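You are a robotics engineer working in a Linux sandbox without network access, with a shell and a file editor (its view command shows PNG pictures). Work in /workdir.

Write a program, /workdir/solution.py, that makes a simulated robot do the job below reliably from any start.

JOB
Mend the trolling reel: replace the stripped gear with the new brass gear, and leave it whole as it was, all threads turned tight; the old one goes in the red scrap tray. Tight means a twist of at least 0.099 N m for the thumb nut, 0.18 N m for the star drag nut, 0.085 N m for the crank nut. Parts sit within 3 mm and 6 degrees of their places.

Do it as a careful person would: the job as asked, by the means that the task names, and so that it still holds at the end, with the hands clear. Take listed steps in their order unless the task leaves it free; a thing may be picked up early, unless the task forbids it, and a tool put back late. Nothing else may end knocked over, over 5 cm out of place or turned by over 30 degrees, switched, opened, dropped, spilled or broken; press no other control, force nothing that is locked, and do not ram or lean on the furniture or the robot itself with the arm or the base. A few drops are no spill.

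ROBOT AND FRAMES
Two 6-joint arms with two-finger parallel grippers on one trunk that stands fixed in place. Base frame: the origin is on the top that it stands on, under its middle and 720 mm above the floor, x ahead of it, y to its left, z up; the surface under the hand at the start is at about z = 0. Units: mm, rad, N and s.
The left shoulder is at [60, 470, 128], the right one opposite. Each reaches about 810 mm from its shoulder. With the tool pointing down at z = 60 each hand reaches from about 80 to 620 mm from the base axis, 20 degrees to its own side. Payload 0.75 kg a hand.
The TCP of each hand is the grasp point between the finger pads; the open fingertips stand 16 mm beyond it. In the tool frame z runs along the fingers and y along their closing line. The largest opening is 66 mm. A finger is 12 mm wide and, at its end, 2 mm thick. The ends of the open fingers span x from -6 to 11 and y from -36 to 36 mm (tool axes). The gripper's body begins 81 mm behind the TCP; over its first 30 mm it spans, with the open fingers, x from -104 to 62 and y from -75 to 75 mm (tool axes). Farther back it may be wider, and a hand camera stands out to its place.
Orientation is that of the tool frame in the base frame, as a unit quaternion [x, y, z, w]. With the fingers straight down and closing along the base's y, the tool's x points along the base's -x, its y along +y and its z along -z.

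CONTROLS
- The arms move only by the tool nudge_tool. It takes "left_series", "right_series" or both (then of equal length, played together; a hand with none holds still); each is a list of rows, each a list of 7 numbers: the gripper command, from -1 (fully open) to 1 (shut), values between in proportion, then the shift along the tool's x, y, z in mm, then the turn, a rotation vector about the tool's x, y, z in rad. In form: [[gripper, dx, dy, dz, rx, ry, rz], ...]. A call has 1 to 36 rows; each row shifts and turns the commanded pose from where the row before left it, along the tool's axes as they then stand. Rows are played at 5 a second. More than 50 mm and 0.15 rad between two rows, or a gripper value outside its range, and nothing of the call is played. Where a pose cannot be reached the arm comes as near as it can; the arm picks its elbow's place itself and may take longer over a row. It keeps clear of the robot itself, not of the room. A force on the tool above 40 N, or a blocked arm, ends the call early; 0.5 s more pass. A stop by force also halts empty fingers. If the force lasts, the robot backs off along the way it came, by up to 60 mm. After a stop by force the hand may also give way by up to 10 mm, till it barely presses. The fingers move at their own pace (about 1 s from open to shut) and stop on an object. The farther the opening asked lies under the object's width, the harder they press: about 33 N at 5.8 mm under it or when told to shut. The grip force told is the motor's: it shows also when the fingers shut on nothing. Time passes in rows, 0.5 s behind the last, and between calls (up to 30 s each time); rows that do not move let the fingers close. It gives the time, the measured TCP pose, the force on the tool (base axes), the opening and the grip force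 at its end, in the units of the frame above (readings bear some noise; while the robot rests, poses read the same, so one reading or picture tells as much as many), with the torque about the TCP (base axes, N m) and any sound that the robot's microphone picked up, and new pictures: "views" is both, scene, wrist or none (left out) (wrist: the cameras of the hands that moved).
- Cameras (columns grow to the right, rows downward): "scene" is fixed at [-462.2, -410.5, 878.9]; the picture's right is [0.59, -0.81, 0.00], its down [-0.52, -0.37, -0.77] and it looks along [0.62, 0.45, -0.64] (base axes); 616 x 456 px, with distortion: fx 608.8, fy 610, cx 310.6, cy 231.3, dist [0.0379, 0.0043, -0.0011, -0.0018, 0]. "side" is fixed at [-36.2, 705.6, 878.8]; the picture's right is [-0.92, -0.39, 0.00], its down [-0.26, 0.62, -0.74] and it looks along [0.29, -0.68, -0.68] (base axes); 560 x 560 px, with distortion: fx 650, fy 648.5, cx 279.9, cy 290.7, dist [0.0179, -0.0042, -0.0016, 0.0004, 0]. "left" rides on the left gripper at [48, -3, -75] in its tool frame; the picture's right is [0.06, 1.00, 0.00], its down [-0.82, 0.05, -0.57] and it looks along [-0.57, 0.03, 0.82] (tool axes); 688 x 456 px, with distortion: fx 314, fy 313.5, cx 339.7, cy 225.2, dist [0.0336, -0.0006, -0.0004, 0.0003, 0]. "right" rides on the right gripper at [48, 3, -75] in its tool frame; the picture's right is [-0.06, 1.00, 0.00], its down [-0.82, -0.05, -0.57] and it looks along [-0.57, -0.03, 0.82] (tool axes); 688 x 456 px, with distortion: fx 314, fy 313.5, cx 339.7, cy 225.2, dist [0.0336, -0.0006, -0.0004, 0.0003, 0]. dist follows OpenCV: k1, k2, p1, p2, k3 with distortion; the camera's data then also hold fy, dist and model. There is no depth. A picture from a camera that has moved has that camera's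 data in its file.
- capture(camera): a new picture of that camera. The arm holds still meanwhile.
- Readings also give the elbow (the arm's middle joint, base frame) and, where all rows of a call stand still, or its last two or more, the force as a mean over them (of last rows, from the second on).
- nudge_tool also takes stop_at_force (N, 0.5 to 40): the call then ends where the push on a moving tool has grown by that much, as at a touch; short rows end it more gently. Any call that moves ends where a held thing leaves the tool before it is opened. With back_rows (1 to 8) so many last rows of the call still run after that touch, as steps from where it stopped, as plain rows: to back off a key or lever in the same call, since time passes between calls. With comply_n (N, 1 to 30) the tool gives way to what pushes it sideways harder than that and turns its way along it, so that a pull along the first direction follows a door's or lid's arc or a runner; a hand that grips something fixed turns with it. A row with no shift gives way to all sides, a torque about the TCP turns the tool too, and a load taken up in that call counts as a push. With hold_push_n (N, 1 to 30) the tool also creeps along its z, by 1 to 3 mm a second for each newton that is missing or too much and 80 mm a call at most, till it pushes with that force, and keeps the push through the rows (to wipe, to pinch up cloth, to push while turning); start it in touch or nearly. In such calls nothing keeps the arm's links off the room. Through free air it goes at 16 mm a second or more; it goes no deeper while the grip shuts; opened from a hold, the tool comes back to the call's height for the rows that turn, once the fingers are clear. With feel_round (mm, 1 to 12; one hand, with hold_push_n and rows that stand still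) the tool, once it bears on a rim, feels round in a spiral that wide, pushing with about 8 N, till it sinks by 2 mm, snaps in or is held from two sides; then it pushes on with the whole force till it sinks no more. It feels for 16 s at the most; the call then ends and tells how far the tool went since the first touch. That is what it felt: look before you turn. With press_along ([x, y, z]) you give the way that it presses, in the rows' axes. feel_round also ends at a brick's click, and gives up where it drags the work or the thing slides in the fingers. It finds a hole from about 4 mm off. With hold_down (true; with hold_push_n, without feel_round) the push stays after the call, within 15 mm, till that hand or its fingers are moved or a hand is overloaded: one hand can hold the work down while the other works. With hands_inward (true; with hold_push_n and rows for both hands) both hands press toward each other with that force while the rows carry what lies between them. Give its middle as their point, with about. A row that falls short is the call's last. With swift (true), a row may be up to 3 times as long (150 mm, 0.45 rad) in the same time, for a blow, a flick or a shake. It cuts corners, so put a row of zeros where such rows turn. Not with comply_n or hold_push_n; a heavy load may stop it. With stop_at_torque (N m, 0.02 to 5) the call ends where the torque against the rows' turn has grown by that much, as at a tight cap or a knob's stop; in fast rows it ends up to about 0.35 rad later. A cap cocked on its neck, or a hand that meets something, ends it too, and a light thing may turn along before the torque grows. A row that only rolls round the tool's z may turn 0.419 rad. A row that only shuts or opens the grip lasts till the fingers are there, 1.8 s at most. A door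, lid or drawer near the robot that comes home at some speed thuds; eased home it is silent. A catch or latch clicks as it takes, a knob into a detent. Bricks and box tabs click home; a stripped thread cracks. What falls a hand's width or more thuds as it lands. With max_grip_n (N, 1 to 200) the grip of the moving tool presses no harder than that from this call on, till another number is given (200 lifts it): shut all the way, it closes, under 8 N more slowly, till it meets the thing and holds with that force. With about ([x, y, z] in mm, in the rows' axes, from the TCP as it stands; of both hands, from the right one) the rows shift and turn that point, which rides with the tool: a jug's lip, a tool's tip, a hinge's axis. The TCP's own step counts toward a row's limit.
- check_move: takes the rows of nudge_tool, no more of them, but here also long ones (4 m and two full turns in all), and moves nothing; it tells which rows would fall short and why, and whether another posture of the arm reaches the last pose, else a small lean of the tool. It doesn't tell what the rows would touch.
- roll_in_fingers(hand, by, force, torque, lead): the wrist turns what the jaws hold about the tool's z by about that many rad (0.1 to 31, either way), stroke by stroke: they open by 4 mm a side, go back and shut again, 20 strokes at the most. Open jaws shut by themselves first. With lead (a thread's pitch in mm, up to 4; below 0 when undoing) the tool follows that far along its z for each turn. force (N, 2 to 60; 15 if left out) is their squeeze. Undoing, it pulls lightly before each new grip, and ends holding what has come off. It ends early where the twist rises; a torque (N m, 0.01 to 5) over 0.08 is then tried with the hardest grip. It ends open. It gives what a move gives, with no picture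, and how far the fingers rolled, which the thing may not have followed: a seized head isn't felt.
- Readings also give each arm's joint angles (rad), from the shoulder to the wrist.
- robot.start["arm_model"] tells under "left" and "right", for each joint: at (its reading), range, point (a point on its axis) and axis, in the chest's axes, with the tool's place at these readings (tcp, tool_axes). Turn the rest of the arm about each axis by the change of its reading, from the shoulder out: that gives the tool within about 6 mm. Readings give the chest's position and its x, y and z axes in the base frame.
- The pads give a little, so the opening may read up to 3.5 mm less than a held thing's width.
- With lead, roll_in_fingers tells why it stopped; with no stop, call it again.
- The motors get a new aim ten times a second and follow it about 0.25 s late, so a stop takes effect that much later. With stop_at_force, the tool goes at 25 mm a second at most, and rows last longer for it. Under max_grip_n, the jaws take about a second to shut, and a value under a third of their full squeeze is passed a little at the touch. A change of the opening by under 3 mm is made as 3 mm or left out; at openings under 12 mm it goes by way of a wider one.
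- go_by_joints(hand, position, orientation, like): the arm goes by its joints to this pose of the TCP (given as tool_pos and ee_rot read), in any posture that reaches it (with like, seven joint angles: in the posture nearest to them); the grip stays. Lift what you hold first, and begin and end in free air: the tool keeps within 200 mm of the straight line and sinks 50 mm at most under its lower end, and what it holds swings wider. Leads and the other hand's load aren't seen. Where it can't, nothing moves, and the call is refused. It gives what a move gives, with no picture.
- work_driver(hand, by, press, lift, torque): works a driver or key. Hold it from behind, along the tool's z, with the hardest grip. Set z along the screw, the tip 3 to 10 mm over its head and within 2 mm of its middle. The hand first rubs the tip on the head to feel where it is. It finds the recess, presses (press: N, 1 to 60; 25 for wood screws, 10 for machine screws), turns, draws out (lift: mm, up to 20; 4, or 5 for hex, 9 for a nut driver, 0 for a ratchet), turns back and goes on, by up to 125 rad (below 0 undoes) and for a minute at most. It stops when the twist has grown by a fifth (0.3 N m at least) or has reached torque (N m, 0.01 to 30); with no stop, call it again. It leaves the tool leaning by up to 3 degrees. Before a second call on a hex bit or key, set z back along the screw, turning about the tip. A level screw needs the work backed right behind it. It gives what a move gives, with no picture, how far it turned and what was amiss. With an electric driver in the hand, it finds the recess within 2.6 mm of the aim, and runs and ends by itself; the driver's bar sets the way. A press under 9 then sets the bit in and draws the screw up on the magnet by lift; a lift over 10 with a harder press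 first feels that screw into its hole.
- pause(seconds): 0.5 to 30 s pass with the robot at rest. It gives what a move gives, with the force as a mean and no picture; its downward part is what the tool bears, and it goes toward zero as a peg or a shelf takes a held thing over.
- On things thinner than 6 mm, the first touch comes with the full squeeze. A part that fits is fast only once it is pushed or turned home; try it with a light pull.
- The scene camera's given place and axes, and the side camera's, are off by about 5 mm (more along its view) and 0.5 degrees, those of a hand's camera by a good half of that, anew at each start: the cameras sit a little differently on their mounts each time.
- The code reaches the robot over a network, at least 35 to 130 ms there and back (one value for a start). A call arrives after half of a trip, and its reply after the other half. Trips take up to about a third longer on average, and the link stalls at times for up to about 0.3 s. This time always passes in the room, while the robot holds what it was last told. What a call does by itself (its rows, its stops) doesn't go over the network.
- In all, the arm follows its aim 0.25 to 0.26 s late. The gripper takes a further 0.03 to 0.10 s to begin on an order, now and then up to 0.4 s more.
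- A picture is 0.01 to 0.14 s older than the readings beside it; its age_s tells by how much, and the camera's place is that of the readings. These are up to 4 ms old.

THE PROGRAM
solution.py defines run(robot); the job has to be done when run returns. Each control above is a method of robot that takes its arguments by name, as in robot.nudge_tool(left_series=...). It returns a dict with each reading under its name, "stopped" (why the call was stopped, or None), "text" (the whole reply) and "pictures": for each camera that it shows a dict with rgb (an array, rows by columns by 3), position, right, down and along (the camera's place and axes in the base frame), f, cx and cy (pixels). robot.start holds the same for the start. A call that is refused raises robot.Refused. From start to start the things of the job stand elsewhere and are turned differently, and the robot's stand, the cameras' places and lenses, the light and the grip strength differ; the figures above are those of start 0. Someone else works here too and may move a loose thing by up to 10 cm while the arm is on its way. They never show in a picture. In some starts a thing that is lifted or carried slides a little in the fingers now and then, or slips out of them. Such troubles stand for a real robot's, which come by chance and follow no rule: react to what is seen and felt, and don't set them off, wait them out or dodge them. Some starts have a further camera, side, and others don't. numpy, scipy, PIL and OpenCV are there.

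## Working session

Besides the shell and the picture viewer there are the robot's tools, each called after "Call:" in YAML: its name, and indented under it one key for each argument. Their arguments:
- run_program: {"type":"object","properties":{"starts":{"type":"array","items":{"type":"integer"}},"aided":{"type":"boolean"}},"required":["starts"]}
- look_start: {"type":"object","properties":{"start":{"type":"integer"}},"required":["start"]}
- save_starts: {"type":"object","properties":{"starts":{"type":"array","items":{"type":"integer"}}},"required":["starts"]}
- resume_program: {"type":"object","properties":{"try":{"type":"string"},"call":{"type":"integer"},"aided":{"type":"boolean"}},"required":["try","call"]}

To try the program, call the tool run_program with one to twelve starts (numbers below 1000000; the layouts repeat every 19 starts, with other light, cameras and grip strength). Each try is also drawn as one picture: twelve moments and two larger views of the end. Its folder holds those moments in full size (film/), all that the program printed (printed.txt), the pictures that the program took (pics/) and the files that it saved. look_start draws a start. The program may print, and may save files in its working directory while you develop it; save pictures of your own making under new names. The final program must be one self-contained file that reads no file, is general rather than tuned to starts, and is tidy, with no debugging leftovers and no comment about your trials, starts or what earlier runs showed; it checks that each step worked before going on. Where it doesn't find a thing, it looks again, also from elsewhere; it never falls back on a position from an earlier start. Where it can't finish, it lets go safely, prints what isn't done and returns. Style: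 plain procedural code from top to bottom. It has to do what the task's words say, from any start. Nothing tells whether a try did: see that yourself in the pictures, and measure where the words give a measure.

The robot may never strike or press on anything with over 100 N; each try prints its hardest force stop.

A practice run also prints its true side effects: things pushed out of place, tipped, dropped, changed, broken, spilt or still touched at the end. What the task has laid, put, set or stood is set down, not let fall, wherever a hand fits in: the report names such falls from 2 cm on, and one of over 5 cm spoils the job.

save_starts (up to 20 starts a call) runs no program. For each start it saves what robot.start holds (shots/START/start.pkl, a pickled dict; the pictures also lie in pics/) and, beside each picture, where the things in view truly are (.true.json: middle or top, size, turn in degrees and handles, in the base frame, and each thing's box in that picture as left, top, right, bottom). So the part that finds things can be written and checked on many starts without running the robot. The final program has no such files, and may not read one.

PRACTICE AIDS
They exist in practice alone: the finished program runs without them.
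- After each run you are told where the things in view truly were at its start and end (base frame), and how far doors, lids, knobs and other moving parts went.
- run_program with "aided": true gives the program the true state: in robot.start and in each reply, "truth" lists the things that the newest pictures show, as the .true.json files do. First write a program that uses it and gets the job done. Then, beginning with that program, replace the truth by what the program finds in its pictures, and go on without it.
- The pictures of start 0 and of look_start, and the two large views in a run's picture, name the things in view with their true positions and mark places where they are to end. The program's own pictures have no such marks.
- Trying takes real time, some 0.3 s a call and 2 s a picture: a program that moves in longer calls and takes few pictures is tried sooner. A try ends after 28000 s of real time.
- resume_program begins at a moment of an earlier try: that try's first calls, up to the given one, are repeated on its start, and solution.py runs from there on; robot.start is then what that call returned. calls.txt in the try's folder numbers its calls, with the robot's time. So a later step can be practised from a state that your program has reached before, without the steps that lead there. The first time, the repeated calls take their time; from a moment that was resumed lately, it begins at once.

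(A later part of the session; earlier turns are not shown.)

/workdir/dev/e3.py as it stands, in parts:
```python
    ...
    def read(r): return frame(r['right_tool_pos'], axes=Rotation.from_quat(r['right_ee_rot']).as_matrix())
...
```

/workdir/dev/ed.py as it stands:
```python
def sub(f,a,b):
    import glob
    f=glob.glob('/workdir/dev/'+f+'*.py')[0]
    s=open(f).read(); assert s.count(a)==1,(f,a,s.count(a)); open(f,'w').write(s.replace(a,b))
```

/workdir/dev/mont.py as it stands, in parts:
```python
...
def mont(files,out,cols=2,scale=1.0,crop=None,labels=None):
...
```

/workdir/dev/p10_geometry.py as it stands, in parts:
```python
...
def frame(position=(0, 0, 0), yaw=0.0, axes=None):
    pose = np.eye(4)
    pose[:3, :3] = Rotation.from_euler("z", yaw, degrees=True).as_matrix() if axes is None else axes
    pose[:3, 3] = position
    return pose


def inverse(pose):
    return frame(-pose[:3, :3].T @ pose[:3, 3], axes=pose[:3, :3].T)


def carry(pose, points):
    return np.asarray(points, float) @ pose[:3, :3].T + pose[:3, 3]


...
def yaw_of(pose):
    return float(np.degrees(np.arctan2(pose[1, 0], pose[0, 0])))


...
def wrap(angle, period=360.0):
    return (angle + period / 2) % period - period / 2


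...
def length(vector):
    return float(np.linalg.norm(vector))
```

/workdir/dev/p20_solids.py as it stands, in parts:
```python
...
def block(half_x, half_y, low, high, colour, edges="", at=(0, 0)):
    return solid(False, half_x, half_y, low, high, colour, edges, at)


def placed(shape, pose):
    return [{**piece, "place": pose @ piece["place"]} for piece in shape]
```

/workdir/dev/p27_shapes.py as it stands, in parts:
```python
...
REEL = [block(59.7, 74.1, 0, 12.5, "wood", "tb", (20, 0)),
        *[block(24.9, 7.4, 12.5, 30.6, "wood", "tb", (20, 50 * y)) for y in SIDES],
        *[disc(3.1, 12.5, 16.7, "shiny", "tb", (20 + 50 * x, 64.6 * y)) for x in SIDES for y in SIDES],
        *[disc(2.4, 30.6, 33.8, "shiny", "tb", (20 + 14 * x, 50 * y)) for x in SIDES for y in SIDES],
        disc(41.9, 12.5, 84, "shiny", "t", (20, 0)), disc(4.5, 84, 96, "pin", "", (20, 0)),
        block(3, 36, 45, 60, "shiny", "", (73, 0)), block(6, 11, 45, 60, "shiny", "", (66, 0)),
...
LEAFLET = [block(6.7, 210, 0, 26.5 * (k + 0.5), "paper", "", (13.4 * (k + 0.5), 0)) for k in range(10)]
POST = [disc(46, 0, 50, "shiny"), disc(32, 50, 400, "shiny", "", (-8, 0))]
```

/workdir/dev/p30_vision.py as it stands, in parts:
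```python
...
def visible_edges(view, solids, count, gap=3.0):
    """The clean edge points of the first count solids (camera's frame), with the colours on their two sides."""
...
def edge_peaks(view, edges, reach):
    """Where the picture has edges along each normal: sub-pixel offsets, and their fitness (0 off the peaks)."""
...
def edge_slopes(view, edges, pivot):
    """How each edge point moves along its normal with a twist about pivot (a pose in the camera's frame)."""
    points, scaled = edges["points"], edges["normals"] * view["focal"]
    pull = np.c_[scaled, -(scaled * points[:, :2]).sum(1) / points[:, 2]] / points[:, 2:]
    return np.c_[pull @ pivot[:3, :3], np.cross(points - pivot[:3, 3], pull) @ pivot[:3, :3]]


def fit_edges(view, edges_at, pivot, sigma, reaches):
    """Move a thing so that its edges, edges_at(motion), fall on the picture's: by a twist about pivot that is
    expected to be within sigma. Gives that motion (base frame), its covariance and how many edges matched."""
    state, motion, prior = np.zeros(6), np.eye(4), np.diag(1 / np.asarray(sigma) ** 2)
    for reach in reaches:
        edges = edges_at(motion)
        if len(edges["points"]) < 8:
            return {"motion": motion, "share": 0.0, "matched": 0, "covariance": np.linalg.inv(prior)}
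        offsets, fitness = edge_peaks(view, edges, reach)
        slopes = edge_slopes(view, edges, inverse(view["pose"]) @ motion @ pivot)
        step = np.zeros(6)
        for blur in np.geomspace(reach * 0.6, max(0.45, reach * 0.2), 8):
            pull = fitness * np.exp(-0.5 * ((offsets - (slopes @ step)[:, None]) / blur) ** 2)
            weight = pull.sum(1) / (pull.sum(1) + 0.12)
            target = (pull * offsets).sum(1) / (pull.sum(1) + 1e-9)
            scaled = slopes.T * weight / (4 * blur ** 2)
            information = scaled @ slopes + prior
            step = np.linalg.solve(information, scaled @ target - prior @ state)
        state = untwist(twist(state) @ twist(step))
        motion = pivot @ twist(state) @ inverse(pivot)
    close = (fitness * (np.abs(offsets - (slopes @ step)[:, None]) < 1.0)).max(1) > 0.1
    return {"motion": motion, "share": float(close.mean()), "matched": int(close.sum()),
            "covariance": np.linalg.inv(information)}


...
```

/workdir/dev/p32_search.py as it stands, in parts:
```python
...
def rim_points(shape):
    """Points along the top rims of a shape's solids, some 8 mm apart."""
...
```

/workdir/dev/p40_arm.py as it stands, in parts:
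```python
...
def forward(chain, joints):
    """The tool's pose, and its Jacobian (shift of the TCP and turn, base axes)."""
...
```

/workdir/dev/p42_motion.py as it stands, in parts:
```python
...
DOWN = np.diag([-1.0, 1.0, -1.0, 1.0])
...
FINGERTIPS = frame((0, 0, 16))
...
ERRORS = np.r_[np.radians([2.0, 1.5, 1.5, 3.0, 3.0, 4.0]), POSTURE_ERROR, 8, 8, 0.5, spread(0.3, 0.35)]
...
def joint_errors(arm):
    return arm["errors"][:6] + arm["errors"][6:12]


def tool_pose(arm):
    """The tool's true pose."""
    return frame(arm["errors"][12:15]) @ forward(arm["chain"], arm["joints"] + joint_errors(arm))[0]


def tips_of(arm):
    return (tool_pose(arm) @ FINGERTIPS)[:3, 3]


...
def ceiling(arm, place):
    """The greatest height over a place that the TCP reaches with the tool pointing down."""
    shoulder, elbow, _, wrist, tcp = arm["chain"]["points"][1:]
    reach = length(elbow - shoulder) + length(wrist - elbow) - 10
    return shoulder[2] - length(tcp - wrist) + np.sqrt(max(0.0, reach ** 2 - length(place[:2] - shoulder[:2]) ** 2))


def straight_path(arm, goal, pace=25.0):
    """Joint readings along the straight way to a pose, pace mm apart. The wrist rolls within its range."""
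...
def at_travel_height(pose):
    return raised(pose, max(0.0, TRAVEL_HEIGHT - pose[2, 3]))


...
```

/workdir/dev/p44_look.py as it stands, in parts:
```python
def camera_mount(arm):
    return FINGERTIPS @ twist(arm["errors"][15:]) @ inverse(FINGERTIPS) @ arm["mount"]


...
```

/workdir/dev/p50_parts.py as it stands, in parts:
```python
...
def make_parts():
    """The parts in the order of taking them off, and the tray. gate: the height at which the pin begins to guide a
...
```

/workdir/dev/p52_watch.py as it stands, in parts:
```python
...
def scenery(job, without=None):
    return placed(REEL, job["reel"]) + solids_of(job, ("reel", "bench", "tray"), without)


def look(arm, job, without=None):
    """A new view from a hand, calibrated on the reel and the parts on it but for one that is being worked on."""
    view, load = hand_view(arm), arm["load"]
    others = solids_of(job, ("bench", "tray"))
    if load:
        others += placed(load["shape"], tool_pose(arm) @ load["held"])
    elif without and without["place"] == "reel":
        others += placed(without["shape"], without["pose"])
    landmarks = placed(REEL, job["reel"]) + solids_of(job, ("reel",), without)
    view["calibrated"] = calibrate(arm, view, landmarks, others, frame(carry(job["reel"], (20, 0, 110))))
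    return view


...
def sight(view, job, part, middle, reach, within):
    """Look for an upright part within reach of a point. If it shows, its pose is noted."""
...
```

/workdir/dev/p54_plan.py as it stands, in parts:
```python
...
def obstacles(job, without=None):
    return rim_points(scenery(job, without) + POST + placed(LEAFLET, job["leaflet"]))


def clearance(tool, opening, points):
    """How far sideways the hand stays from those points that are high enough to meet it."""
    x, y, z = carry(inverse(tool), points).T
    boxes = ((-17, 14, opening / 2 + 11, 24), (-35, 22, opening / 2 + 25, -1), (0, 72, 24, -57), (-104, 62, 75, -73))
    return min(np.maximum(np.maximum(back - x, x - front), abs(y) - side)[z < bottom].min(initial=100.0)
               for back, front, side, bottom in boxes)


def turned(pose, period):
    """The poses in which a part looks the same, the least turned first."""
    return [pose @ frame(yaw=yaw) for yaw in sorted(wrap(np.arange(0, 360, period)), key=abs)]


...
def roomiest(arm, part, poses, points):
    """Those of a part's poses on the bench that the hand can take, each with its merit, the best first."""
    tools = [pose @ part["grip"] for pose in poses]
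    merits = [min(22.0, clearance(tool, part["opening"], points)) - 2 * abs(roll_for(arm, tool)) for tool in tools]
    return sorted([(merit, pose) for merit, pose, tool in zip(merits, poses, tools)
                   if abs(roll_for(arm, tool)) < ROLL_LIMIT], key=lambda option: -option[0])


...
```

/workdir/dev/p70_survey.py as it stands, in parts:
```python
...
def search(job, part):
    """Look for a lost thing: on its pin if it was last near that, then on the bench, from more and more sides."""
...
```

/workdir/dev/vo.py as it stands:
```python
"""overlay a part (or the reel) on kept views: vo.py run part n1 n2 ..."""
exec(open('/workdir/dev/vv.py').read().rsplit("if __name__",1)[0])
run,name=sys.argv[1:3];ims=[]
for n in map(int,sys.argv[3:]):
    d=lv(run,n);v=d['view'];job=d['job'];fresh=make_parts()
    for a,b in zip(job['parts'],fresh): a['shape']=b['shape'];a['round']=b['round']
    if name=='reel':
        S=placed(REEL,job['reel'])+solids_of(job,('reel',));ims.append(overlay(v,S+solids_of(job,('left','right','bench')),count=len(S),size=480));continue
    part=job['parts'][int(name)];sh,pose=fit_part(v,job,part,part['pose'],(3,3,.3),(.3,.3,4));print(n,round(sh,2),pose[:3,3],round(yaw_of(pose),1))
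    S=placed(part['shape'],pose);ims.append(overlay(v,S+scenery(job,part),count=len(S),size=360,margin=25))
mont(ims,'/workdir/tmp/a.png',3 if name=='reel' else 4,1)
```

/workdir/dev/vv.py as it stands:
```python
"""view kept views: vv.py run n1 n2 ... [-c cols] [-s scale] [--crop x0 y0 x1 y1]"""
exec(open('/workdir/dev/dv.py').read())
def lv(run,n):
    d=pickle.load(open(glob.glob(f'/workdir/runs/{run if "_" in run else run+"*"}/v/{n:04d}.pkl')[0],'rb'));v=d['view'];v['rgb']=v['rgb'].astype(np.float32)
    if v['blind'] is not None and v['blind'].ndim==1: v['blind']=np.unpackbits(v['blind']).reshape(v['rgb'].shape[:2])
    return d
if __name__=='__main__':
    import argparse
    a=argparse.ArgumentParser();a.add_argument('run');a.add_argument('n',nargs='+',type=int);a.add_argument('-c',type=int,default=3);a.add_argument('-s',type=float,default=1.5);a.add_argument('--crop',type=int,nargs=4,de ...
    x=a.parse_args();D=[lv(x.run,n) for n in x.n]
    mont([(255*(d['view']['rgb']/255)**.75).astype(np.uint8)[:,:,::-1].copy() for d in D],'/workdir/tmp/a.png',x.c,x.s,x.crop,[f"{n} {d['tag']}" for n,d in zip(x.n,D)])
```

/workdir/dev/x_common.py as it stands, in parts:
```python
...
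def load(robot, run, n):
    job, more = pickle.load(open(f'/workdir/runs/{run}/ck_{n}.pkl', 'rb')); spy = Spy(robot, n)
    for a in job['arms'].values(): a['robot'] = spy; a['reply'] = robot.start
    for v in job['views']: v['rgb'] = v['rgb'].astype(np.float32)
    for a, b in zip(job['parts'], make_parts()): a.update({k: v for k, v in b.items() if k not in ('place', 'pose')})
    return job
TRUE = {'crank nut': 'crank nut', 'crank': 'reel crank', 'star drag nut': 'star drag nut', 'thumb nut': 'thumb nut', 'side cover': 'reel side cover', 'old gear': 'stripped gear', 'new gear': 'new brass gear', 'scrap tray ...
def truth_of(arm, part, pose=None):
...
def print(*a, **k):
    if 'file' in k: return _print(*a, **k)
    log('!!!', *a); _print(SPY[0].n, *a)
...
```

```bash
cd /workdir && cat > dev/rc.py <<'EOF'
"""replay the right arm's calibration on kept views: rc.py RUN_startS [variant]; prints bench errors and innovations"""
exec(open('/workdir/dev/vv.py').read().rsplit("if __name__",1)[0])
import re,copy
def replay(run,verbose=False):
    cks=sorted(int(re.search(r'ck_(\d+)',f)[1]) for f in glob.glob(f'/workdir/runs/{run}/ck_*.pkl'))
    job0,_=pickle.load(open(f'/workdir/runs/{run}/ck_{cks[0]}.pkl','rb'));arm=job0['arms']['right']
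    order=[0,1,2,3,4,5,6,7,5,4,3,2,1,0,0];out=[]
    for f in sorted(glob.glob(f'/workdir/runs/{run}/v/*.pkl')):
        n=int(f[-8:-4])
        if n<=cks[0]: continue
        d=lv(run,n);job=d['job'];v=d['view']
        if length(forward(arm['chain'],d['joints'])[0][:3,3]-d['tool'][:3,3])>90: continue
        for a,b in zip(job['parts'],make_parts()): a['shape']=b['shape']
        part=job['parts'][order[sum(c<n for c in cks)-1]]
        if part['place']=='lost' and not verbose: continue
        far=length((d['tool']-tool_pose(arm))[:2,3])>20
        moved=length((d['joints']-arm['joints'])*(1,1,1,1,1,0.15))+0.6*far
        keep=np.repeat([1.0,np.exp(-moved/0.6),1.0],[6,6,9]);arm['errors']*=keep
        arm['doubt']=arm['doubt']*np.outer(keep,keep)+np.diag((1-keep**2)*ERRORS**2);arm['joints']=d['joints']
        arm['load']=part if part['place']=='right' else None
        v['pose']=tool_pose(arm)@camera_mount(arm);before=tips_of(arm)
        globals()['hand_view']=lambda arm:v
        look(arm,job,part)
        rec=dict(n=n,cal=v['calibrated'],step=tips_of(arm)-before,tip=tips_of(arm)-job['reel'][:3,3],fit=LAST[0],err=None,name=part['name'])
        if part['place']=='bench' and length(tips_of(arm)[:2]-part['pose'][:2,3])<30 and part['name']!='side cover':
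            T=[t for t in d['truth'] if t['name']==TRUE[part['name']] and 'centre' in t]
            if T:
                t=min(T,key=lambda t:length(np.array(t['centre'][:2])-part['pose'][:2,3]));p=dict(part);p['pose']=part['pose'].copy();p['pose'][2,3]=0
                job['parts']=[p if q is part else q for q in job['parts']]
                if sight(v,job,p,p['pose'][:3,3],15,18) and p['name']!='star drag nut':
                    y0=min((-110,-60,-10),key=lambda y:abs(y-job['reel'][1,3]))
                    e=(inverse(job['reel'])@p['pose'])[:2,3]-(np.array(t['centre'][:2])-(105,y0))
                    rec['err']=tool_pose(arm)[:2,:2].T@e
        out.append(rec)
    return out
TRUE = {'crank nut': 'crank nut', 'crank': 'reel crank', 'star drag nut': 'star drag nut', 'thumb nut': 'thumb nut', 'side cover': 'reel side cover', 'old gear': 'stripped gear', 'new gear': 'new brass gear', 'scrap tray': 'red scrap tray'}
LAST=[None];_fs=fit_solids
def fit_solids(*a,**k):
    LAST[0]=_fs(*a,**k);return LAST[0]
if __name__=='__main__':
    if len(sys.argv)>3: exec(open(sys.argv[3]).read())
    R={}
    for run in sys.argv[1].split(','):
        R[run]=o=replay(run)
        e=np.array([r['err'] for r in o if r['err'] is not None]);s=np.array([r['step'] for r in o if r['cal'] and length(r['tip'][:2])<50])
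        b=np.array([r['step'] for r in o if r['cal'] and length(r['tip'][:2])>=50]+[np.zeros(3)])
        print(run,'bench err n',len(e),'rms',np.sqrt((e**2).mean(0)).round(1),'max',abs(e).max(0).round(1),'| reel steps rms',np.sqrt((s**2).mean(0)).round(2),'max',abs(s).max(0).round(1),'| bench steps n',len(b)-1,'max',abs(b).max(0).round(1),flush=True)
    pickle.dump(R,open(f'/workdir/tmp/rc_{sys.argv[2]}.pkl','wb'))
EOF
cat > tmp/e.py <<'EOF'
exec(open('/workdir/dev/ed.py').read())
sub('p30','''            "covariance": np.linalg.inv(information)}
''','''            "covariance": np.linalg.inv(information), "pieces": int((np.bincount(edges.get("owner", np.zeros(len(close), int))[close]) >= 3).sum())}
''')
EOF
python3 tmp/e.py; (time python3 dev/rc.py 028_start1,028_start11 a) & python3 dev/rc.py 028_start7,028_start6 b; wait
```

```text
028_start1 bench err n 12 rms [3.6 3.7] max [9.5 7. ] | reel steps rms [0.49 0.37 0.93] max [1.6 1.7 3.1] | bench steps n 15 max [4.9 2.7 6.9]
028_start7 bench err n 17 rms [1.5 1.4] max [2.6 2.5] | reel steps rms [0.25 0.38 0.5 ] max [0.9 1.3 2.6] | bench steps n 29 max [2.4 2.4 5.8]
028_start11 bench err n 13 rms [3.4 4.5] max [9.5 8.6] | reel steps rms [0.3  0.29 0.6 ] max [1.  1.  2.3] | bench steps n 23 max [5.5 2.5 9. ]
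028_start6 bench err n 18 rms [4.1 1.4] max [15.   3.1] | reel steps rms [0.33 0.28 0.53] max [1.  0.9 2.5] | bench steps n 18 max [2.1 3.3 6.4]
real	0m11.673s
user	0m10.464s
sys	0m0.381s
```

```bash
cd /workdir && A=028_start1,028_start2,028_start3,028_start5,028_start6,028_start7,028_start8; B=028_start11,028_start12,028_start15,028_start16,028_start18,027_start0,027_start4,027_start9; echo "$A" > tmp/A; echo "$B" > tmp/B; export OMP_NUM_THREADS=1; python3 dev/rc.py $A a > tmp/ra.txt & python3 dev/rc.py $B b > tmp/rb.txt; wait; cat > dev/rs.py <<'EOF'
import pickle,numpy as np
np.set_printoptions(precision=2,suppress=True,linewidth=200)
R=pickle.load(open('/workdir/tmp/rc_a.pkl','rb'))|pickle.load(open('/workdir/tmp/rc_b.pkl','rb'))
O=[r for o in R.values() for r in o]
for lo,hi in ((1,1),(2,2),(3,3),(4,5),(6,8),(9,40)):
  for near in (0,1):
    s=np.array([r['step'] for r in O if r['cal'] and lo<=r['fit']['pieces']<=hi and (np.hypot(*r['tip'][:2])<50)==near])
    if len(s): print('pieces',lo,hi,'at reel' if near else 'bench  ',len(s),'mean',s.mean(0),'rms',np.sqrt((s**2).mean(0)),'max',abs(s).max(0))
e=np.array([r['err'] for r in O if r['err'] is not None]);print('bench err',len(e),'mean',e.mean(0),'rms',np.sqrt((e**2).mean(0)),'p90',np.percentile(abs(e),90,axis=0),'max',abs(e).max(0))
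print('uncalibrated at reel',sum(not r['cal'] and np.hypot(*r['tip'][:2])<50 for r in O))
EOF
python3 dev/rs.py
```

```text
pieces 1 1 bench   33 mean [2.36 1.32 4.96] rms [2.97 1.91 5.63] max [5.46 3.88 9.  ]
pieces 2 2 bench   61 mean [ 0.36 -0.51  1.69] rms [1.48 1.19 3.04] max [4.   2.73 8.98]
pieces 2 2 at reel 1 mean [ 0.29 -0.17  0.45] rms [0.29 0.17 0.45] max [0.29 0.17 0.45]
pieces 3 3 bench   48 mean [-0.04 -0.59  0.12] rms [1.01 1.02 1.23] max [4.5  3.14 6.74]
pieces 3 3 at reel 11 mean [-0.05  0.18  0.16] rms [0.29 0.28 0.37] max [0.78 0.61 0.98]
pieces 4 5 bench   87 mean [ 0.11 -1.02 -0.01] rms [0.72 1.4  1.06] max [2.29 3.38 4.38]
pieces 4 5 at reel 23 mean [-0.19  0.31 -0.38] rms [0.49 0.43 0.87] max [1.28 0.74 2.19]
pieces 6 8 bench   22 mean [-0.2  -0.47 -0.14] rms [0.69 0.9  0.59] max [2.27 1.52 1.56]
pieces 6 8 at reel 148 mean [-0.1   0.12 -0.39] rms [0.47 0.33 0.82] max [2.08 1.03 2.81]
pieces 9 40 bench   1 mean [-0.3   0.29 -1.51] rms [0.3  0.29 1.51] max [0.3  0.29 1.51]
pieces 9 40 at reel 543 mean [ 0.02  0.07 -0.21] rms [0.29 0.28 0.49] max [1.64 1.69 3.09]
bench err 188 mean [ 0.24 -0.63] rms [2.43 2.28] p90 [2.5  3.23] max [15.01  8.61]
uncalibrated at reel 22
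```

```bash
cd /workdir && cat > tmp/v0.py <<'EOF'
_cal=calibrate;RES=open('/workdir/tmp/board_%s.txt'%sys.argv[2],'w')
def calibrate(arm,view,landmarks,others,pivot):
    if length(tips_of(arm)[:2]-pivot[:2,3])<70: return _cal(arm,view,landmarks,others,pivot)
    LAST[0]=dict(pieces=0)
    reel=landmarks[0]['place']
    tc=inverse(view['pose']);e=visible_edges(view,placed(landmarks+others,tc),1)
    if len(e['points'])>30 and view['pose'][2,3]<190:
        off,fit=edge_peaks(view,e,10)
        loc=carry(np.linalg.inv(reel),carry(view['pose'],e['points']))
        side=np.where(abs(loc[:,0])>abs(loc[:,1]),np.sign(loc[:,0]),2*np.sign(loc[:,1]))
        sl=edge_slopes(view,e,tc)
        for s in (-2,-1,1,2):
            r=[]
            for top in (0,1):
                m=(side==s)&((loc[:,2]>.5)==top)&(fit.max(1)>.1)
                if m.sum()>10:
                    o=off[m][np.arange(m.sum()),fit[m].argmax(1)];out=sl[m,abs(s)-1]*np.sign(s)
                    r+=[np.median(o/out),np.median(sl[m,2]/out)]
            if len(r)==4: print(s,*np.round(r,2),round(view['pose'][2,3]),file=RES,flush=True)
    return False
EOF
export OMP_NUM_THREADS=1; python3 dev/rc.py $(cat tmp/A) a tmp/v0.py > tmp/ra.txt & python3 dev/rc.py $(cat tmp/B) b tmp/v0.py > tmp/rb.txt; wait; python3 dev/rs.py; cat tmp/board_[ab].txt | python3 -c "
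import sys,numpy as np
np.set_printoptions(precision=2,suppress=True,linewidth=200)
a=np.loadtxt(sys.stdin)
for s in (-2,-1,1,2):
  for lo,hi in ((0,135),(135,200)):
    b=a[(a[:,0]==s)&(a[:,5]>=lo)&(a[:,5]<hi)]
    if len(b): print(s,lo,len(b),'bottom out',np.median(b[:,1]).round(2),'top out',np.median(b[:,3]).round(2),'diff',np.percentile(b[:,1]-b[:,3],[10,50,90]),'dz->out',np.median(b[:,[2,4]],0))"
```

```text
pieces 2 2 at reel 2 mean [0.2  0.07 0.33] rms [0.25 0.31 0.34] max [0.34 0.37 0.44]
pieces 3 3 at reel 12 mean [0.02 0.06 0.18] rms [0.19 0.18 0.38] max [0.42 0.33 0.84]
pieces 4 5 at reel 24 mean [-0.05  0.08 -0.09] rms [0.2  0.23 0.61] max [0.65 0.51 2.29]
pieces 6 8 at reel 151 mean [-0.02 -0.07 -0.03] rms [0.22 0.23 0.35] max [0.75 0.59 1.41]
pieces 9 40 at reel 539 mean [ 0.03 -0.05 -0.05] rms [0.21 0.21 0.28] max [1.01 0.86 2.2 ]
bench err 191 mean [0.14 0.05] rms [1.12 0.91] p90 [1.45 1.48] max [7.23 2.31]
uncalibrated at reel 20
-2 0 31 bottom out -2.99 top out -1.7 diff [-3.43 -1.02  1.11] dz->out [-0.54 -0.59]
-2 135 76 bottom out -3.02 top out -1.85 diff [-3.75 -1.33  0.11] dz->out [-0.58 -0.64]
-1 0 28 bottom out -0.64 top out -0.14 diff [-1.7  -0.83  0.56] dz->out [-0.38 -0.42]
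-1 135 38 bottom out -0.9 top out -0.44 diff [-1.32 -0.7   1.13] dz->out [-0.32 -0.34]
1 0 34 bottom out -1.63 top out -0.28 diff [-1.87 -1.47 -0.47] dz->out [-0.62 -0.69]
1 135 38 bottom out -1.27 top out -0.22 diff [-1.48 -1.25 -0.46] dz->out [-0.51 -0.56]
2 0 5 bottom out -0.38 top out 1.05 diff [-2.3  -1.41 -0.88] dz->out [-0.56 -0.62]
2 135 13 bottom out -0.62 top out 0.99 diff [-2.08 -1.69 -0.9 ] dz->out [-0.66 -0.71]
```

```bash
cd /workdir && cat > dev/rcv.sh <<'EOF'
#!/bin/bash
cd /workdir; export OMP_NUM_THREADS=1; python3 dev/rc.py $(cat tmp/A) a $1 > tmp/ra.txt & python3 dev/rc.py $(cat tmp/B) b $1 > tmp/rb.txt; wait; echo "== $1"; python3 dev/rs.py
EOF
chmod +x dev/rcv.sh
cat > tmp/v1.py <<'EOF'
_cal=calibrate
def calibrate(arm,*a):
    LAST[0]=dict(pieces=0)
    return tips_of(arm)[2]>82 and _cal(arm,*a)
EOF
cat > tmp/v3.py <<'EOF'
REEL[0]=block(59.5, 73.9, 2.0, 12.5, "wood", "tb", (20, 0))
EOF
cat tmp/v1.py tmp/v3.py > tmp/v2.py
cat tmp/v1.py > tmp/v4.py; echo 'REEL[0]=block(59.5, 73.9, 0, 12.5, "wood", "t", (20, 0))' >> tmp/v4.py
for v in 1 2 3 4; do dev/rcv.sh tmp/v$v.py | grep -v "pieces [23] [23] at\|uncal"; done
```

```text
== tmp/v1.py
pieces 2 2 bench   4 mean [-3.09  2.28  8.78] rms [3.17 2.31 8.81] max [4.12 2.53 9.29]
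pieces 3 3 bench   1 mean [ 1.24 -1.14  1.71] rms [1.24 1.14 1.71] max [1.24 1.14 1.71]
pieces 4 5 bench   4 mean [ 0.26 -0.75 -0.87] rms [0.62 1.1  2.18] max [1.12 1.47 2.69]
pieces 4 5 at reel 24 mean [-0.03  0.06 -0.15] rms [0.21 0.22 0.7 ] max [0.65 0.51 2.29]
pieces 6 8 bench   5 mean [ 0.04 -0.09  0.09] rms [0.23 0.3  0.23] max [0.44 0.54 0.36]
pieces 6 8 at reel 151 mean [-0.   -0.07 -0.09] rms [0.24 0.23 0.46] max [0.79 0.59 1.96]
pieces 9 40 bench   1 mean [-0.24 -0.15 -1.35] rms [0.24 0.15 1.35] max [0.24 0.15 1.35]
pieces 9 40 at reel 539 mean [ 0.03 -0.05 -0.07] rms [0.22 0.21 0.31] max [1.01 0.86 2.2 ]
bench err 191 mean [0.1  0.13] rms [1.3  1.07] p90 [1.96 1.69] max [7.23 2.97]
== tmp/v2.py
pieces 2 2 bench   4 mean [-1.11  0.05  1.92] rms [1.18 0.08 1.92] max [1.74 0.12 2.06]
pieces 4 5 bench   5 mean [ 0.36 -0.95 -1.71] rms [0.93 1.51 3.36] max [1.32 2.42 5.59]
pieces 4 5 at reel 26 mean [-0.02  0.13 -0.15] rms [0.18 0.26 0.57] max [0.58 0.49 1.94]
pieces 6 8 bench   5 mean [ 0.14 -0.44 -1.36] rms [0.53 1.14 2.  ] max [1.12 2.54 4.21]
pieces 6 8 at reel 151 mean [-0.02 -0.05 -0.08] rms [0.23 0.25 0.43] max [0.81 0.64 1.3 ]
pieces 9 40 bench   1 mean [-0.3  -0.24 -1.73] rms [0.3  0.24 1.73] max [0.3  0.24 1.73]
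pieces 9 40 at reel 539 mean [ 0.04 -0.04 -0.05] rms [0.22 0.21 0.33] max [1.02 0.87 2.22]
bench err 191 mean [0.22 0.07] rms [1.16 0.88] p90 [1.63 1.46] max [7.22 2.33]
== tmp/v3.py
pieces 1 1 bench   35 mean [0.3  0.26 1.18] rms [0.88 0.54 1.43] max [2.21 1.63 2.7 ]
pieces 2 2 bench   62 mean [ 0.03 -0.25  0.39] rms [0.57 0.82 0.88] max [1.61 2.84 2.27]
pieces 3 3 bench   62 mean [ 0.06 -0.55 -0.12] rms [0.72 1.29 1.41] max [2.88 6.14 6.69]
pieces 4 5 bench   79 mean [ 0.16 -0.9   0.14] rms [0.8  1.69 1.9 ] max [2.3  5.98 6.22]
pieces 4 5 at reel 24 mean [-0.13  0.35 -0.23] rms [0.25 0.49 0.67] max [0.75 1.19 1.93]
pieces 6 8 bench   24 mean [ 0.03 -0.47 -0.2 ] rms [0.43 1.21 1.12] max [0.97 3.51 3.5 ]
pieces 6 8 at reel 152 mean [-0.1   0.18 -0.19] rms [0.37 0.49 0.57] max [1.93 2.41 2.19]
pieces 9 40 bench   2 mean [-0.25  0.33 -0.9 ] rms [0.82 0.33 1.04] max [1.03 0.37 1.42]
pieces 9 40 at reel 539 mean [ 0.01  0.06 -0.09] rms [0.26 0.29 0.36] max [1.52 1.57 2.22]
bench err 191 mean [ 0.89 -0.45] rms [1.56 1.78] p90 [2.09 1.8 ] max [6.52 9.81]
== tmp/v4.py
pieces 2 2 bench   4 mean [-0.52 -0.73 -0.32] rms [0.6  0.74 0.33] max [1.04 0.92 0.44]
pieces 4 5 bench   4 mean [ 0.16 -0.89 -3.31] rms [0.93 1.72 4.11] max [1.49 2.73 6.39]
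pieces 4 5 at reel 25 mean [-0.02  0.14 -0.15] rms [0.18 0.27 0.54] max [0.58 0.54 1.8 ]
pieces 6 8 bench   6 mean [ 0.15 -0.36 -1.36] rms [0.55 1.12 1.97] max [1.29 2.71 4.42]
pieces 6 8 at reel 149 mean [-0.02 -0.05 -0.05] rms [0.23 0.25 0.38] max [0.82 0.65 1.26]
pieces 9 40 bench   1 mean [-0.36 -0.21 -1.71] rms [0.36 0.21 1.71] max [0.36 0.21 1.71]
pieces 9 40 at reel 541 mean [ 0.04 -0.04 -0.05] rms [0.21 0.21 0.32] max [1.02 0.87 2.22]
bench err 191 mean [0.24 0.04] rms [1.15 0.88] p90 [1.59 1.44] max [7.24 2.33]
```

```bash
cd /workdir && L(){ awk -v a=$2 -v b=$3 '$1>=a && $1<=b' runs/028_start$1/log.txt | grep -v "settle\|  cal " | cut -c1-150; }; echo == 16; L 16 559 584 | grep -v "fit .* 0\.[01]"; echo == 18; L 18 410 428| grep -v "fit [a-z ]* 0\.[0]"; L 18 570 592; echo == 12; L 12 428 439
```

```text
== 16
559    on pin True match 0.70
559 < check_seated 2 None
559 CHECKPOINT refit new gear t 1087.3 16:27
559 > pick_up side cover right
565    locate [(0.16, [256.0, -360.0], -113), (-1.0, [256.0, -360.0], -137)]
565 !!! Trouble: the side cover does not stand where it should.
565 > free_hand
568 < free_hand 3
568 > search side cover
572    locate [(0.92, [222.0, -454.0], 49), (0.38, [371.0, -198.0], 25)]
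572 < search 4 bench [ 222.8 -454.     0.1] yaw 49.0 lean 0.0
572 > pick_up side cover right
577    locate [(0.91, [224.0, -457.0], 61), (-1.0, [208.0, -469.0], 31)]
577    fit side cover 0.58 159 [ 224.8 -456.8    0.3] yaw 62.2 lean 0.4 by [0.6 0.5 0.2] T [233.0, -442.0] z0.0 yaw 149.0 tilt 0
579    locate [(0.85, [227.0, -458.0], 68), (-1.0, [217.0, -465.0], 44)]
579    fit side cover 0.56 185 [ 229.3 -458.5    0.6] yaw 75.4 lean 0.5 by [ 2.4 -0.7  0.4] T [233.0, -442.0] z0.0 yaw 149.0 tilt 0
583    grip t 1131.1 tip [ 226.6 -458.5   23.4] yaw 165.2 lean 0.1 w 0.0 26.3 F [1.6, -0.9, -4.4] Tz 0.0 q6 -2.88
583 !!! Trouble: the fingers did not close on the side cover.
583 > free_hand
== 18
410    push to 126.5 t 817.7 tip [ 108.2 -114.4  125.1] yaw -0.3 lean 0.4 w 29.3 33.1 F [1.5, 7.1, 0.8] Tz -0.01 q6 1.46
411    push to 145.1 t 820.3 tip [ 108.  -114.5  145.2] yaw -0.3 lean 0.3 w 29.3 33.0 F [1.3, 8.0, 2.7] Tz -0.02 q6 1.47
412    push to 165.2 t 822.9 tip [ 107.5 -114.3  164.7] yaw -0.4 lean 0.5 w 29.3 32.9 F [2.0, 7.6, 1.8] Tz 0.0 q6 1.47
412 < take_off 14 None
412 > search scrap tray
416    locate [(0.23, [140.0, 78.0], 13), (0.1, [48.0, 139.0], 157)]
419    locate [(0.35, [127.0, 89.0], 103), (0.16, [129.0, 8.0], 79)]
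419    fit scrap tray 0.38 73 [134.7  92.8   0. ] yaw 103.2 lean 0.0 by [8.2 3.6 0. ] T [134.0, 96.0] z0.0 yaw -77.0 tilt 0
419 < search 7 bench [134.7  92.8   0. ] yaw 103.2 lean 0.0
423    locate [(0.69, [127.0, 92.0], 103), (-1.0, [120.0, 78.0], 85)]
423    fit scrap tray 0.30 61 [128.6  92.1  -0. ] yaw 101.2 lean 0.0 by [ 1.2  0.2 -0. ] T [134.0, 96.0] z0.0 yaw -77.0 tilt 0
423 !!! Trouble: the scrap tray does not stand where it should.
423 > free_hand
425    spot [195.  15.   0.] yaw 60.0 lean 0.0
425 > set_down old gear right
570    push to 6.2 t 1085.6 tip [136.7  97.7  13.7] yaw 14.0 lean 0.9 w 28.9 33.0 F [-2.9, -30.5, -2.5] Tz 0.02 q6 1.20
574    locate [(0.91, [136.0, 99.0], 14), (-1.0, [119.0, 83.0], 14)]
574    fit old gear 0.51 77 [136.1 100.    5. ] yaw 14.0 lean 0.1 by [0.2 0.8 0. ] T [136.0, 100.0] z4.0 yaw -67.0 tilt 0
574 < set_down 8 None
574 CHECKPOINT scrap old gear t 1091.4 16:27
574 > pick_up new gear right
575    # check_move right hand would fall short: row 4 (row 4: the arm would meet the robot's body; short by 29.0 mm and 0.0 rad; no clear posture rea
576    # check_move right hand would fall short: row 4 (row 4: the arm would meet the robot's body; short by 21.0 mm and 0.0 rad; no clear posture rea
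577    # check_move right hand would fall short: row 4 (row 4: the arm would meet the robot's body; short by 15.0 mm and 0.0 rad; no clear posture rea
578    # check_move right hand would fall short: row 4 (row 4: the arm would meet the robot's body; short by 28.0 mm and 0.0 rad; no clear posture rea
579    # check_move right hand would fall short: row 4 (row 4: the arm would meet the robot's body; short by 3.0 mm and 0.0 rad; no clear posture reac
583    # nudge_tool stopped in row 12 (right hand): the force on the tool passed its limit at 55 N (the readings are from after the stop); the command
583 !!! Trouble: the right arm was stopped: stopped in row 12 (right hand): the force on the tool passed its limit at 55 N (the readings are from afte
583 > free_hand
586 < free_hand 3
586 > search new gear
590    locate [(0.86, [140.0, -335.0], 110), (0.52, [136.0, -255.0], 110)]
590    fit new gear 0.76 42 [ 139.2 -334.8    0. ] yaw 110.0 lean 0.0 by [-0.5  0.7  0. ] T [138.0, -332.0] z0.0 yaw 14.0 tilt 0
590 < search 4 bench [ 139.2 -334.8    0. ] yaw 110.0 lean 0.0
590 > pick_up new gear right
591    # check_move right hand would fall short: row 4 (row 4: the arm would meet the robot's body; short by 47.0 mm and 0.0 rad; no clear posture rea
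592    # check_move right hand would fall short: row 4 (row 4: the arm would meet the robot's body; short by 47.0 mm and 0.0 rad; no clear posture rea
== 12
431    locate [(0.57, [122.0, 79.0], 1), (0.15, [41.0, 79.0], 1)]
431    fit scrap tray 0.13 27 [121.4  80.8   0. ] yaw 3.2 lean 0.0 by [-0.4  1.6  0. ] T [112.0, 102.0] z0.0 yaw -89.0 tilt 0
434    locate [(0.34, [123.0, 105.0], 91), (0.13, [119.0, 24.0], 91)]
434    fit scrap tray 0.67 37 [116.4  96.9  -0. ] yaw 91.8 lean 0.0 by [-6.6 -8.2 -0. ] T [112.0, 102.0] z0.0 yaw -89.0 tilt 0
434 < search 7 bench [116.4  96.9  -0. ] yaw 91.8 lean 0.0
438    locate [(0.7, [113.0, 95.0], 92), (-1.0, [101.0, 82.0], 74)]
438    fit scrap tray 0.30 103 [112.8  96.   -0. ] yaw 91.9 lean 0.1 by [-0.6  0.9 -0. ] T [112.0, 102.0] z0.0 yaw -89.0 tilt 0
438 !!! Trouble: the scrap tray does not stand where it should.
438 > free_hand
```

```bash
cd /workdir && cat > tmp/s.py <<'EOF'
exec(open('/workdir/dev/vv.py').read().rsplit("if __name__",1)[0])
ims=[]
for run,n,k in (('028_start18',416,8),('028_start18',419,8),('028_start18',423,8),('028_start12',431,8),('028_start12',434,8),('028_start12',438,8),('028_start16',572,5),('028_start16',577,5),('028_start15',555,5)):
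    d=lv(run,n);ims.append((255*(d['view']['rgb']/255)**.75).astype(np.uint8)[:,:,::-1].copy())
mont(ims,'/workdir/tmp/a.png',3,0.72)
EOF
python3 tmp/s.py; awk '$1>=579 && $1<=584' runs/028_start18/log.txt | cut -c1-420 | tail -5; sed -n '580,584p' runs/028_start18/calls.txt | cut -c1-300
```

```text
579    # check_move right hand would fall short: row 4 (row 4: the arm would meet the robot's body; short by 3.0 mm and 0.0 rad; no clear posture reaches the last pose from here; it does with the tool turned by [-0.244, -0.07, 0.0] rad about the base axes)
583    # nudge_tool stopped in row 12 (right hand): the force on the tool passed its limit at 55 N (the readings are from after the stop); the commanded pose is now the measured one
583 !!! Trouble: the right arm was stopped: stopped in row 12 (right hand): the force on the tool passed its limit at 55 N (the readings are from after the stop); the commanded pose is now the measured one.
583 > free_hand
580 1092.2 s check_move
581 1093.6 s nudge_tool
582 1096.5 s nudge_tool
583 1099.4 s nudge_tool
584 1100.4 s nudge_tool
```

View /workdir/tmp/a.png

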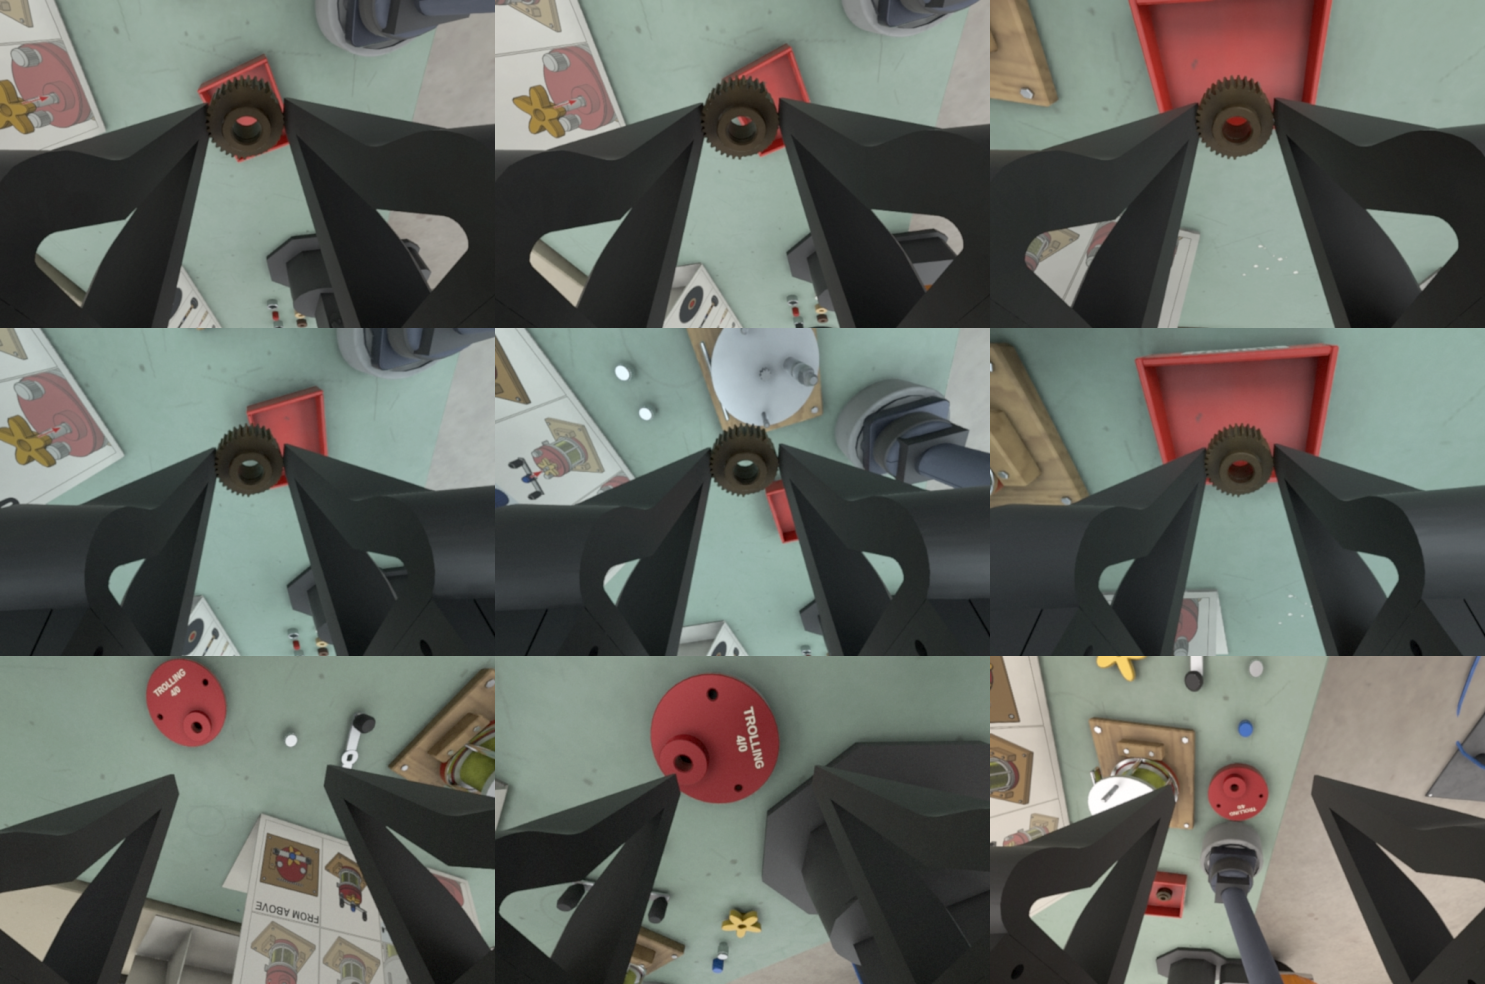

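```bash
cd /workdir && cat > tmp/s.py <<'EOF'
exec(open('/workdir/dev/vv.py').read().rsplit("if __name__",1)[0])
job,_=pickle.load(open('/workdir/runs/028_start18/ck_574.pkl','rb'));arm=job['arms']['right']
print(tips_of(arm),yaw_of(tool_pose(arm)@DOWN),ceiling(arm,tips_of(arm)),job['leaflet'][:2,3],yaw_of(job['leaflet']))
arm['joints']=straight_path(arm,at_travel_height(tool_pose(arm)))[-1]
part=job['parts'][7];pts=obstacles(job,part)
o=roomiest(arm,part,turned(part['pose'],10),pts);o.sort(key=lambda q:0.04*abs(wrap(yaw_of(q[1])-yaw_of(part['pose'])))-q[0])
print([round(yaw_of(p)) for m,p in o[:8]])
goal=at_travel_height(o[5][1]@part['grip'])
for k,q in enumerate(straight_path(arm,goal)):
    T=frame(arm['errors'][12:15])@forward(arm['chain'],q+joint_errors(arm))[0]
    print(k+1,(T@FINGERTIPS)[:3,3].round(),round(yaw_of(T@DOWN)),'leaflet',round(clearance(T,60,rim_points(placed(LEAFLET,job['leaflet'])))),'reel',round(clearance(T,60,rim_points(scenery(job)))),'post',round(clearance(T,60,rim_points(POST))))
EOF
python3 tmp/s.py; ls runs/028_start18/film runs/028_start18/pics | head -20; python3 dev/vo.py 028_start12 8 438; python3 - <<'EOF'
import json,glob
for t in json.load(open(glob.glob('/workdir/shots/18/pics/*scene*.true.json')[0])).get('things',[]) if isinstance(json.load(open(glob.glob('/workdir/shots/18/pics/*scene*.true.json')[0])),dict) else json.load(open(glob.glob('/workdir/shots/18/pics/*scene*.true.json')[0])):
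    if 'leaflet' in t['name'] or 'tray' in t['name']: print(t)
EOF
```

```text
[137.1   98.63  40.28] 13.952637218787604 88.46895080236517 [ 280. -130.] -12.499999999999998
[-40, 140, -30, -50, 150, 110, -20, 160]
1 [137.  76.  80.] 20 leaflet 100 reel 91 post 55
2 [137.  53.  86.] 26 leaflet 100 reel 64 post 47
3 [137.  30.  93.] 31 leaflet 100 reel 38 post 33
4 [137.   8.  99.] 37 leaflet 100 reel 41 post 24
5 [137. -15. 106.] 43 leaflet 100 reel 32 post 12
6 [137. -38. 112.] 48 leaflet 100 reel 20 post 27
7 [138. -60. 118.] 54 leaflet 100 reel 4 post 46
8 [138. -83. 125.] 59 leaflet 100 reel 15 post 61
9 [ 138. -106.  131.] 65 leaflet 100 reel -4 post 70
10 [ 138. -128.  138.] 70 leaflet 100 reel -11 post 73
11 [ 138. -151.  144.] 75 leaflet 100 reel 6 post 72
12 [ 138. -174.  151.] 81 leaflet 100 reel 32 post 65
13 [ 138. -197.  157.] 86 leaflet 100 reel 60 post 61
14 [ 138. -219.  164.] 91 leaflet 100 reel 100 post 86
15 [ 138. -242.  170.] 95 leaflet 100 reel 100 post 100
16 [ 138. -265.  177.] 100 leaflet 100 reel 100 post 100
17 [ 138. -287.  183.] 104 leaflet 100 reel 100 post 100
18 [ 138. -310.  190.] 107 leaflet 100 reel 100 post 100
19 [ 138. -333.  196.] 110 leaflet 100 reel 100 post 100
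runs/028_start18/film:
00_0s.png
01_45s.png
02_104s.png
03_214s.png
04_334s.png
05_518s.png
06_717s.png
07_885s.png
08_1094s.png
09_1495s.png
10_1843s.png
11_2223s.png

runs/028_start18/pics:
000_left.json
000_left.png
000_right.json
000_right.png
000_scene.json
438 0.4 [112.55  95.35   1.41] 92.0
{'name': 'red scrap tray', 'top': [134.0, 96.0, 4.0], 'size': [100.0, 74.0], 'yaw': -77.0}
{'name': 'rod handle leaflet', 'centre': [444.0, 630.0, 133.0], 'size': [420.0, 193.0, 265.0], 'yaw': -90.0, 'tilt': 0, 'foot_top_z': [0.0, 265.0], 'box': [178, 23, 319, 177]}
{'name': 'reel leaflet', 'centre': [380.0, -139.0, 133.0], 'size': [420.0, 193.0, 265.0], 'yaw': -102.0, 'tilt': 0, 'foot_top_z': [0.0, 265.0], 'box': [352, 112, 579, 370]}
```

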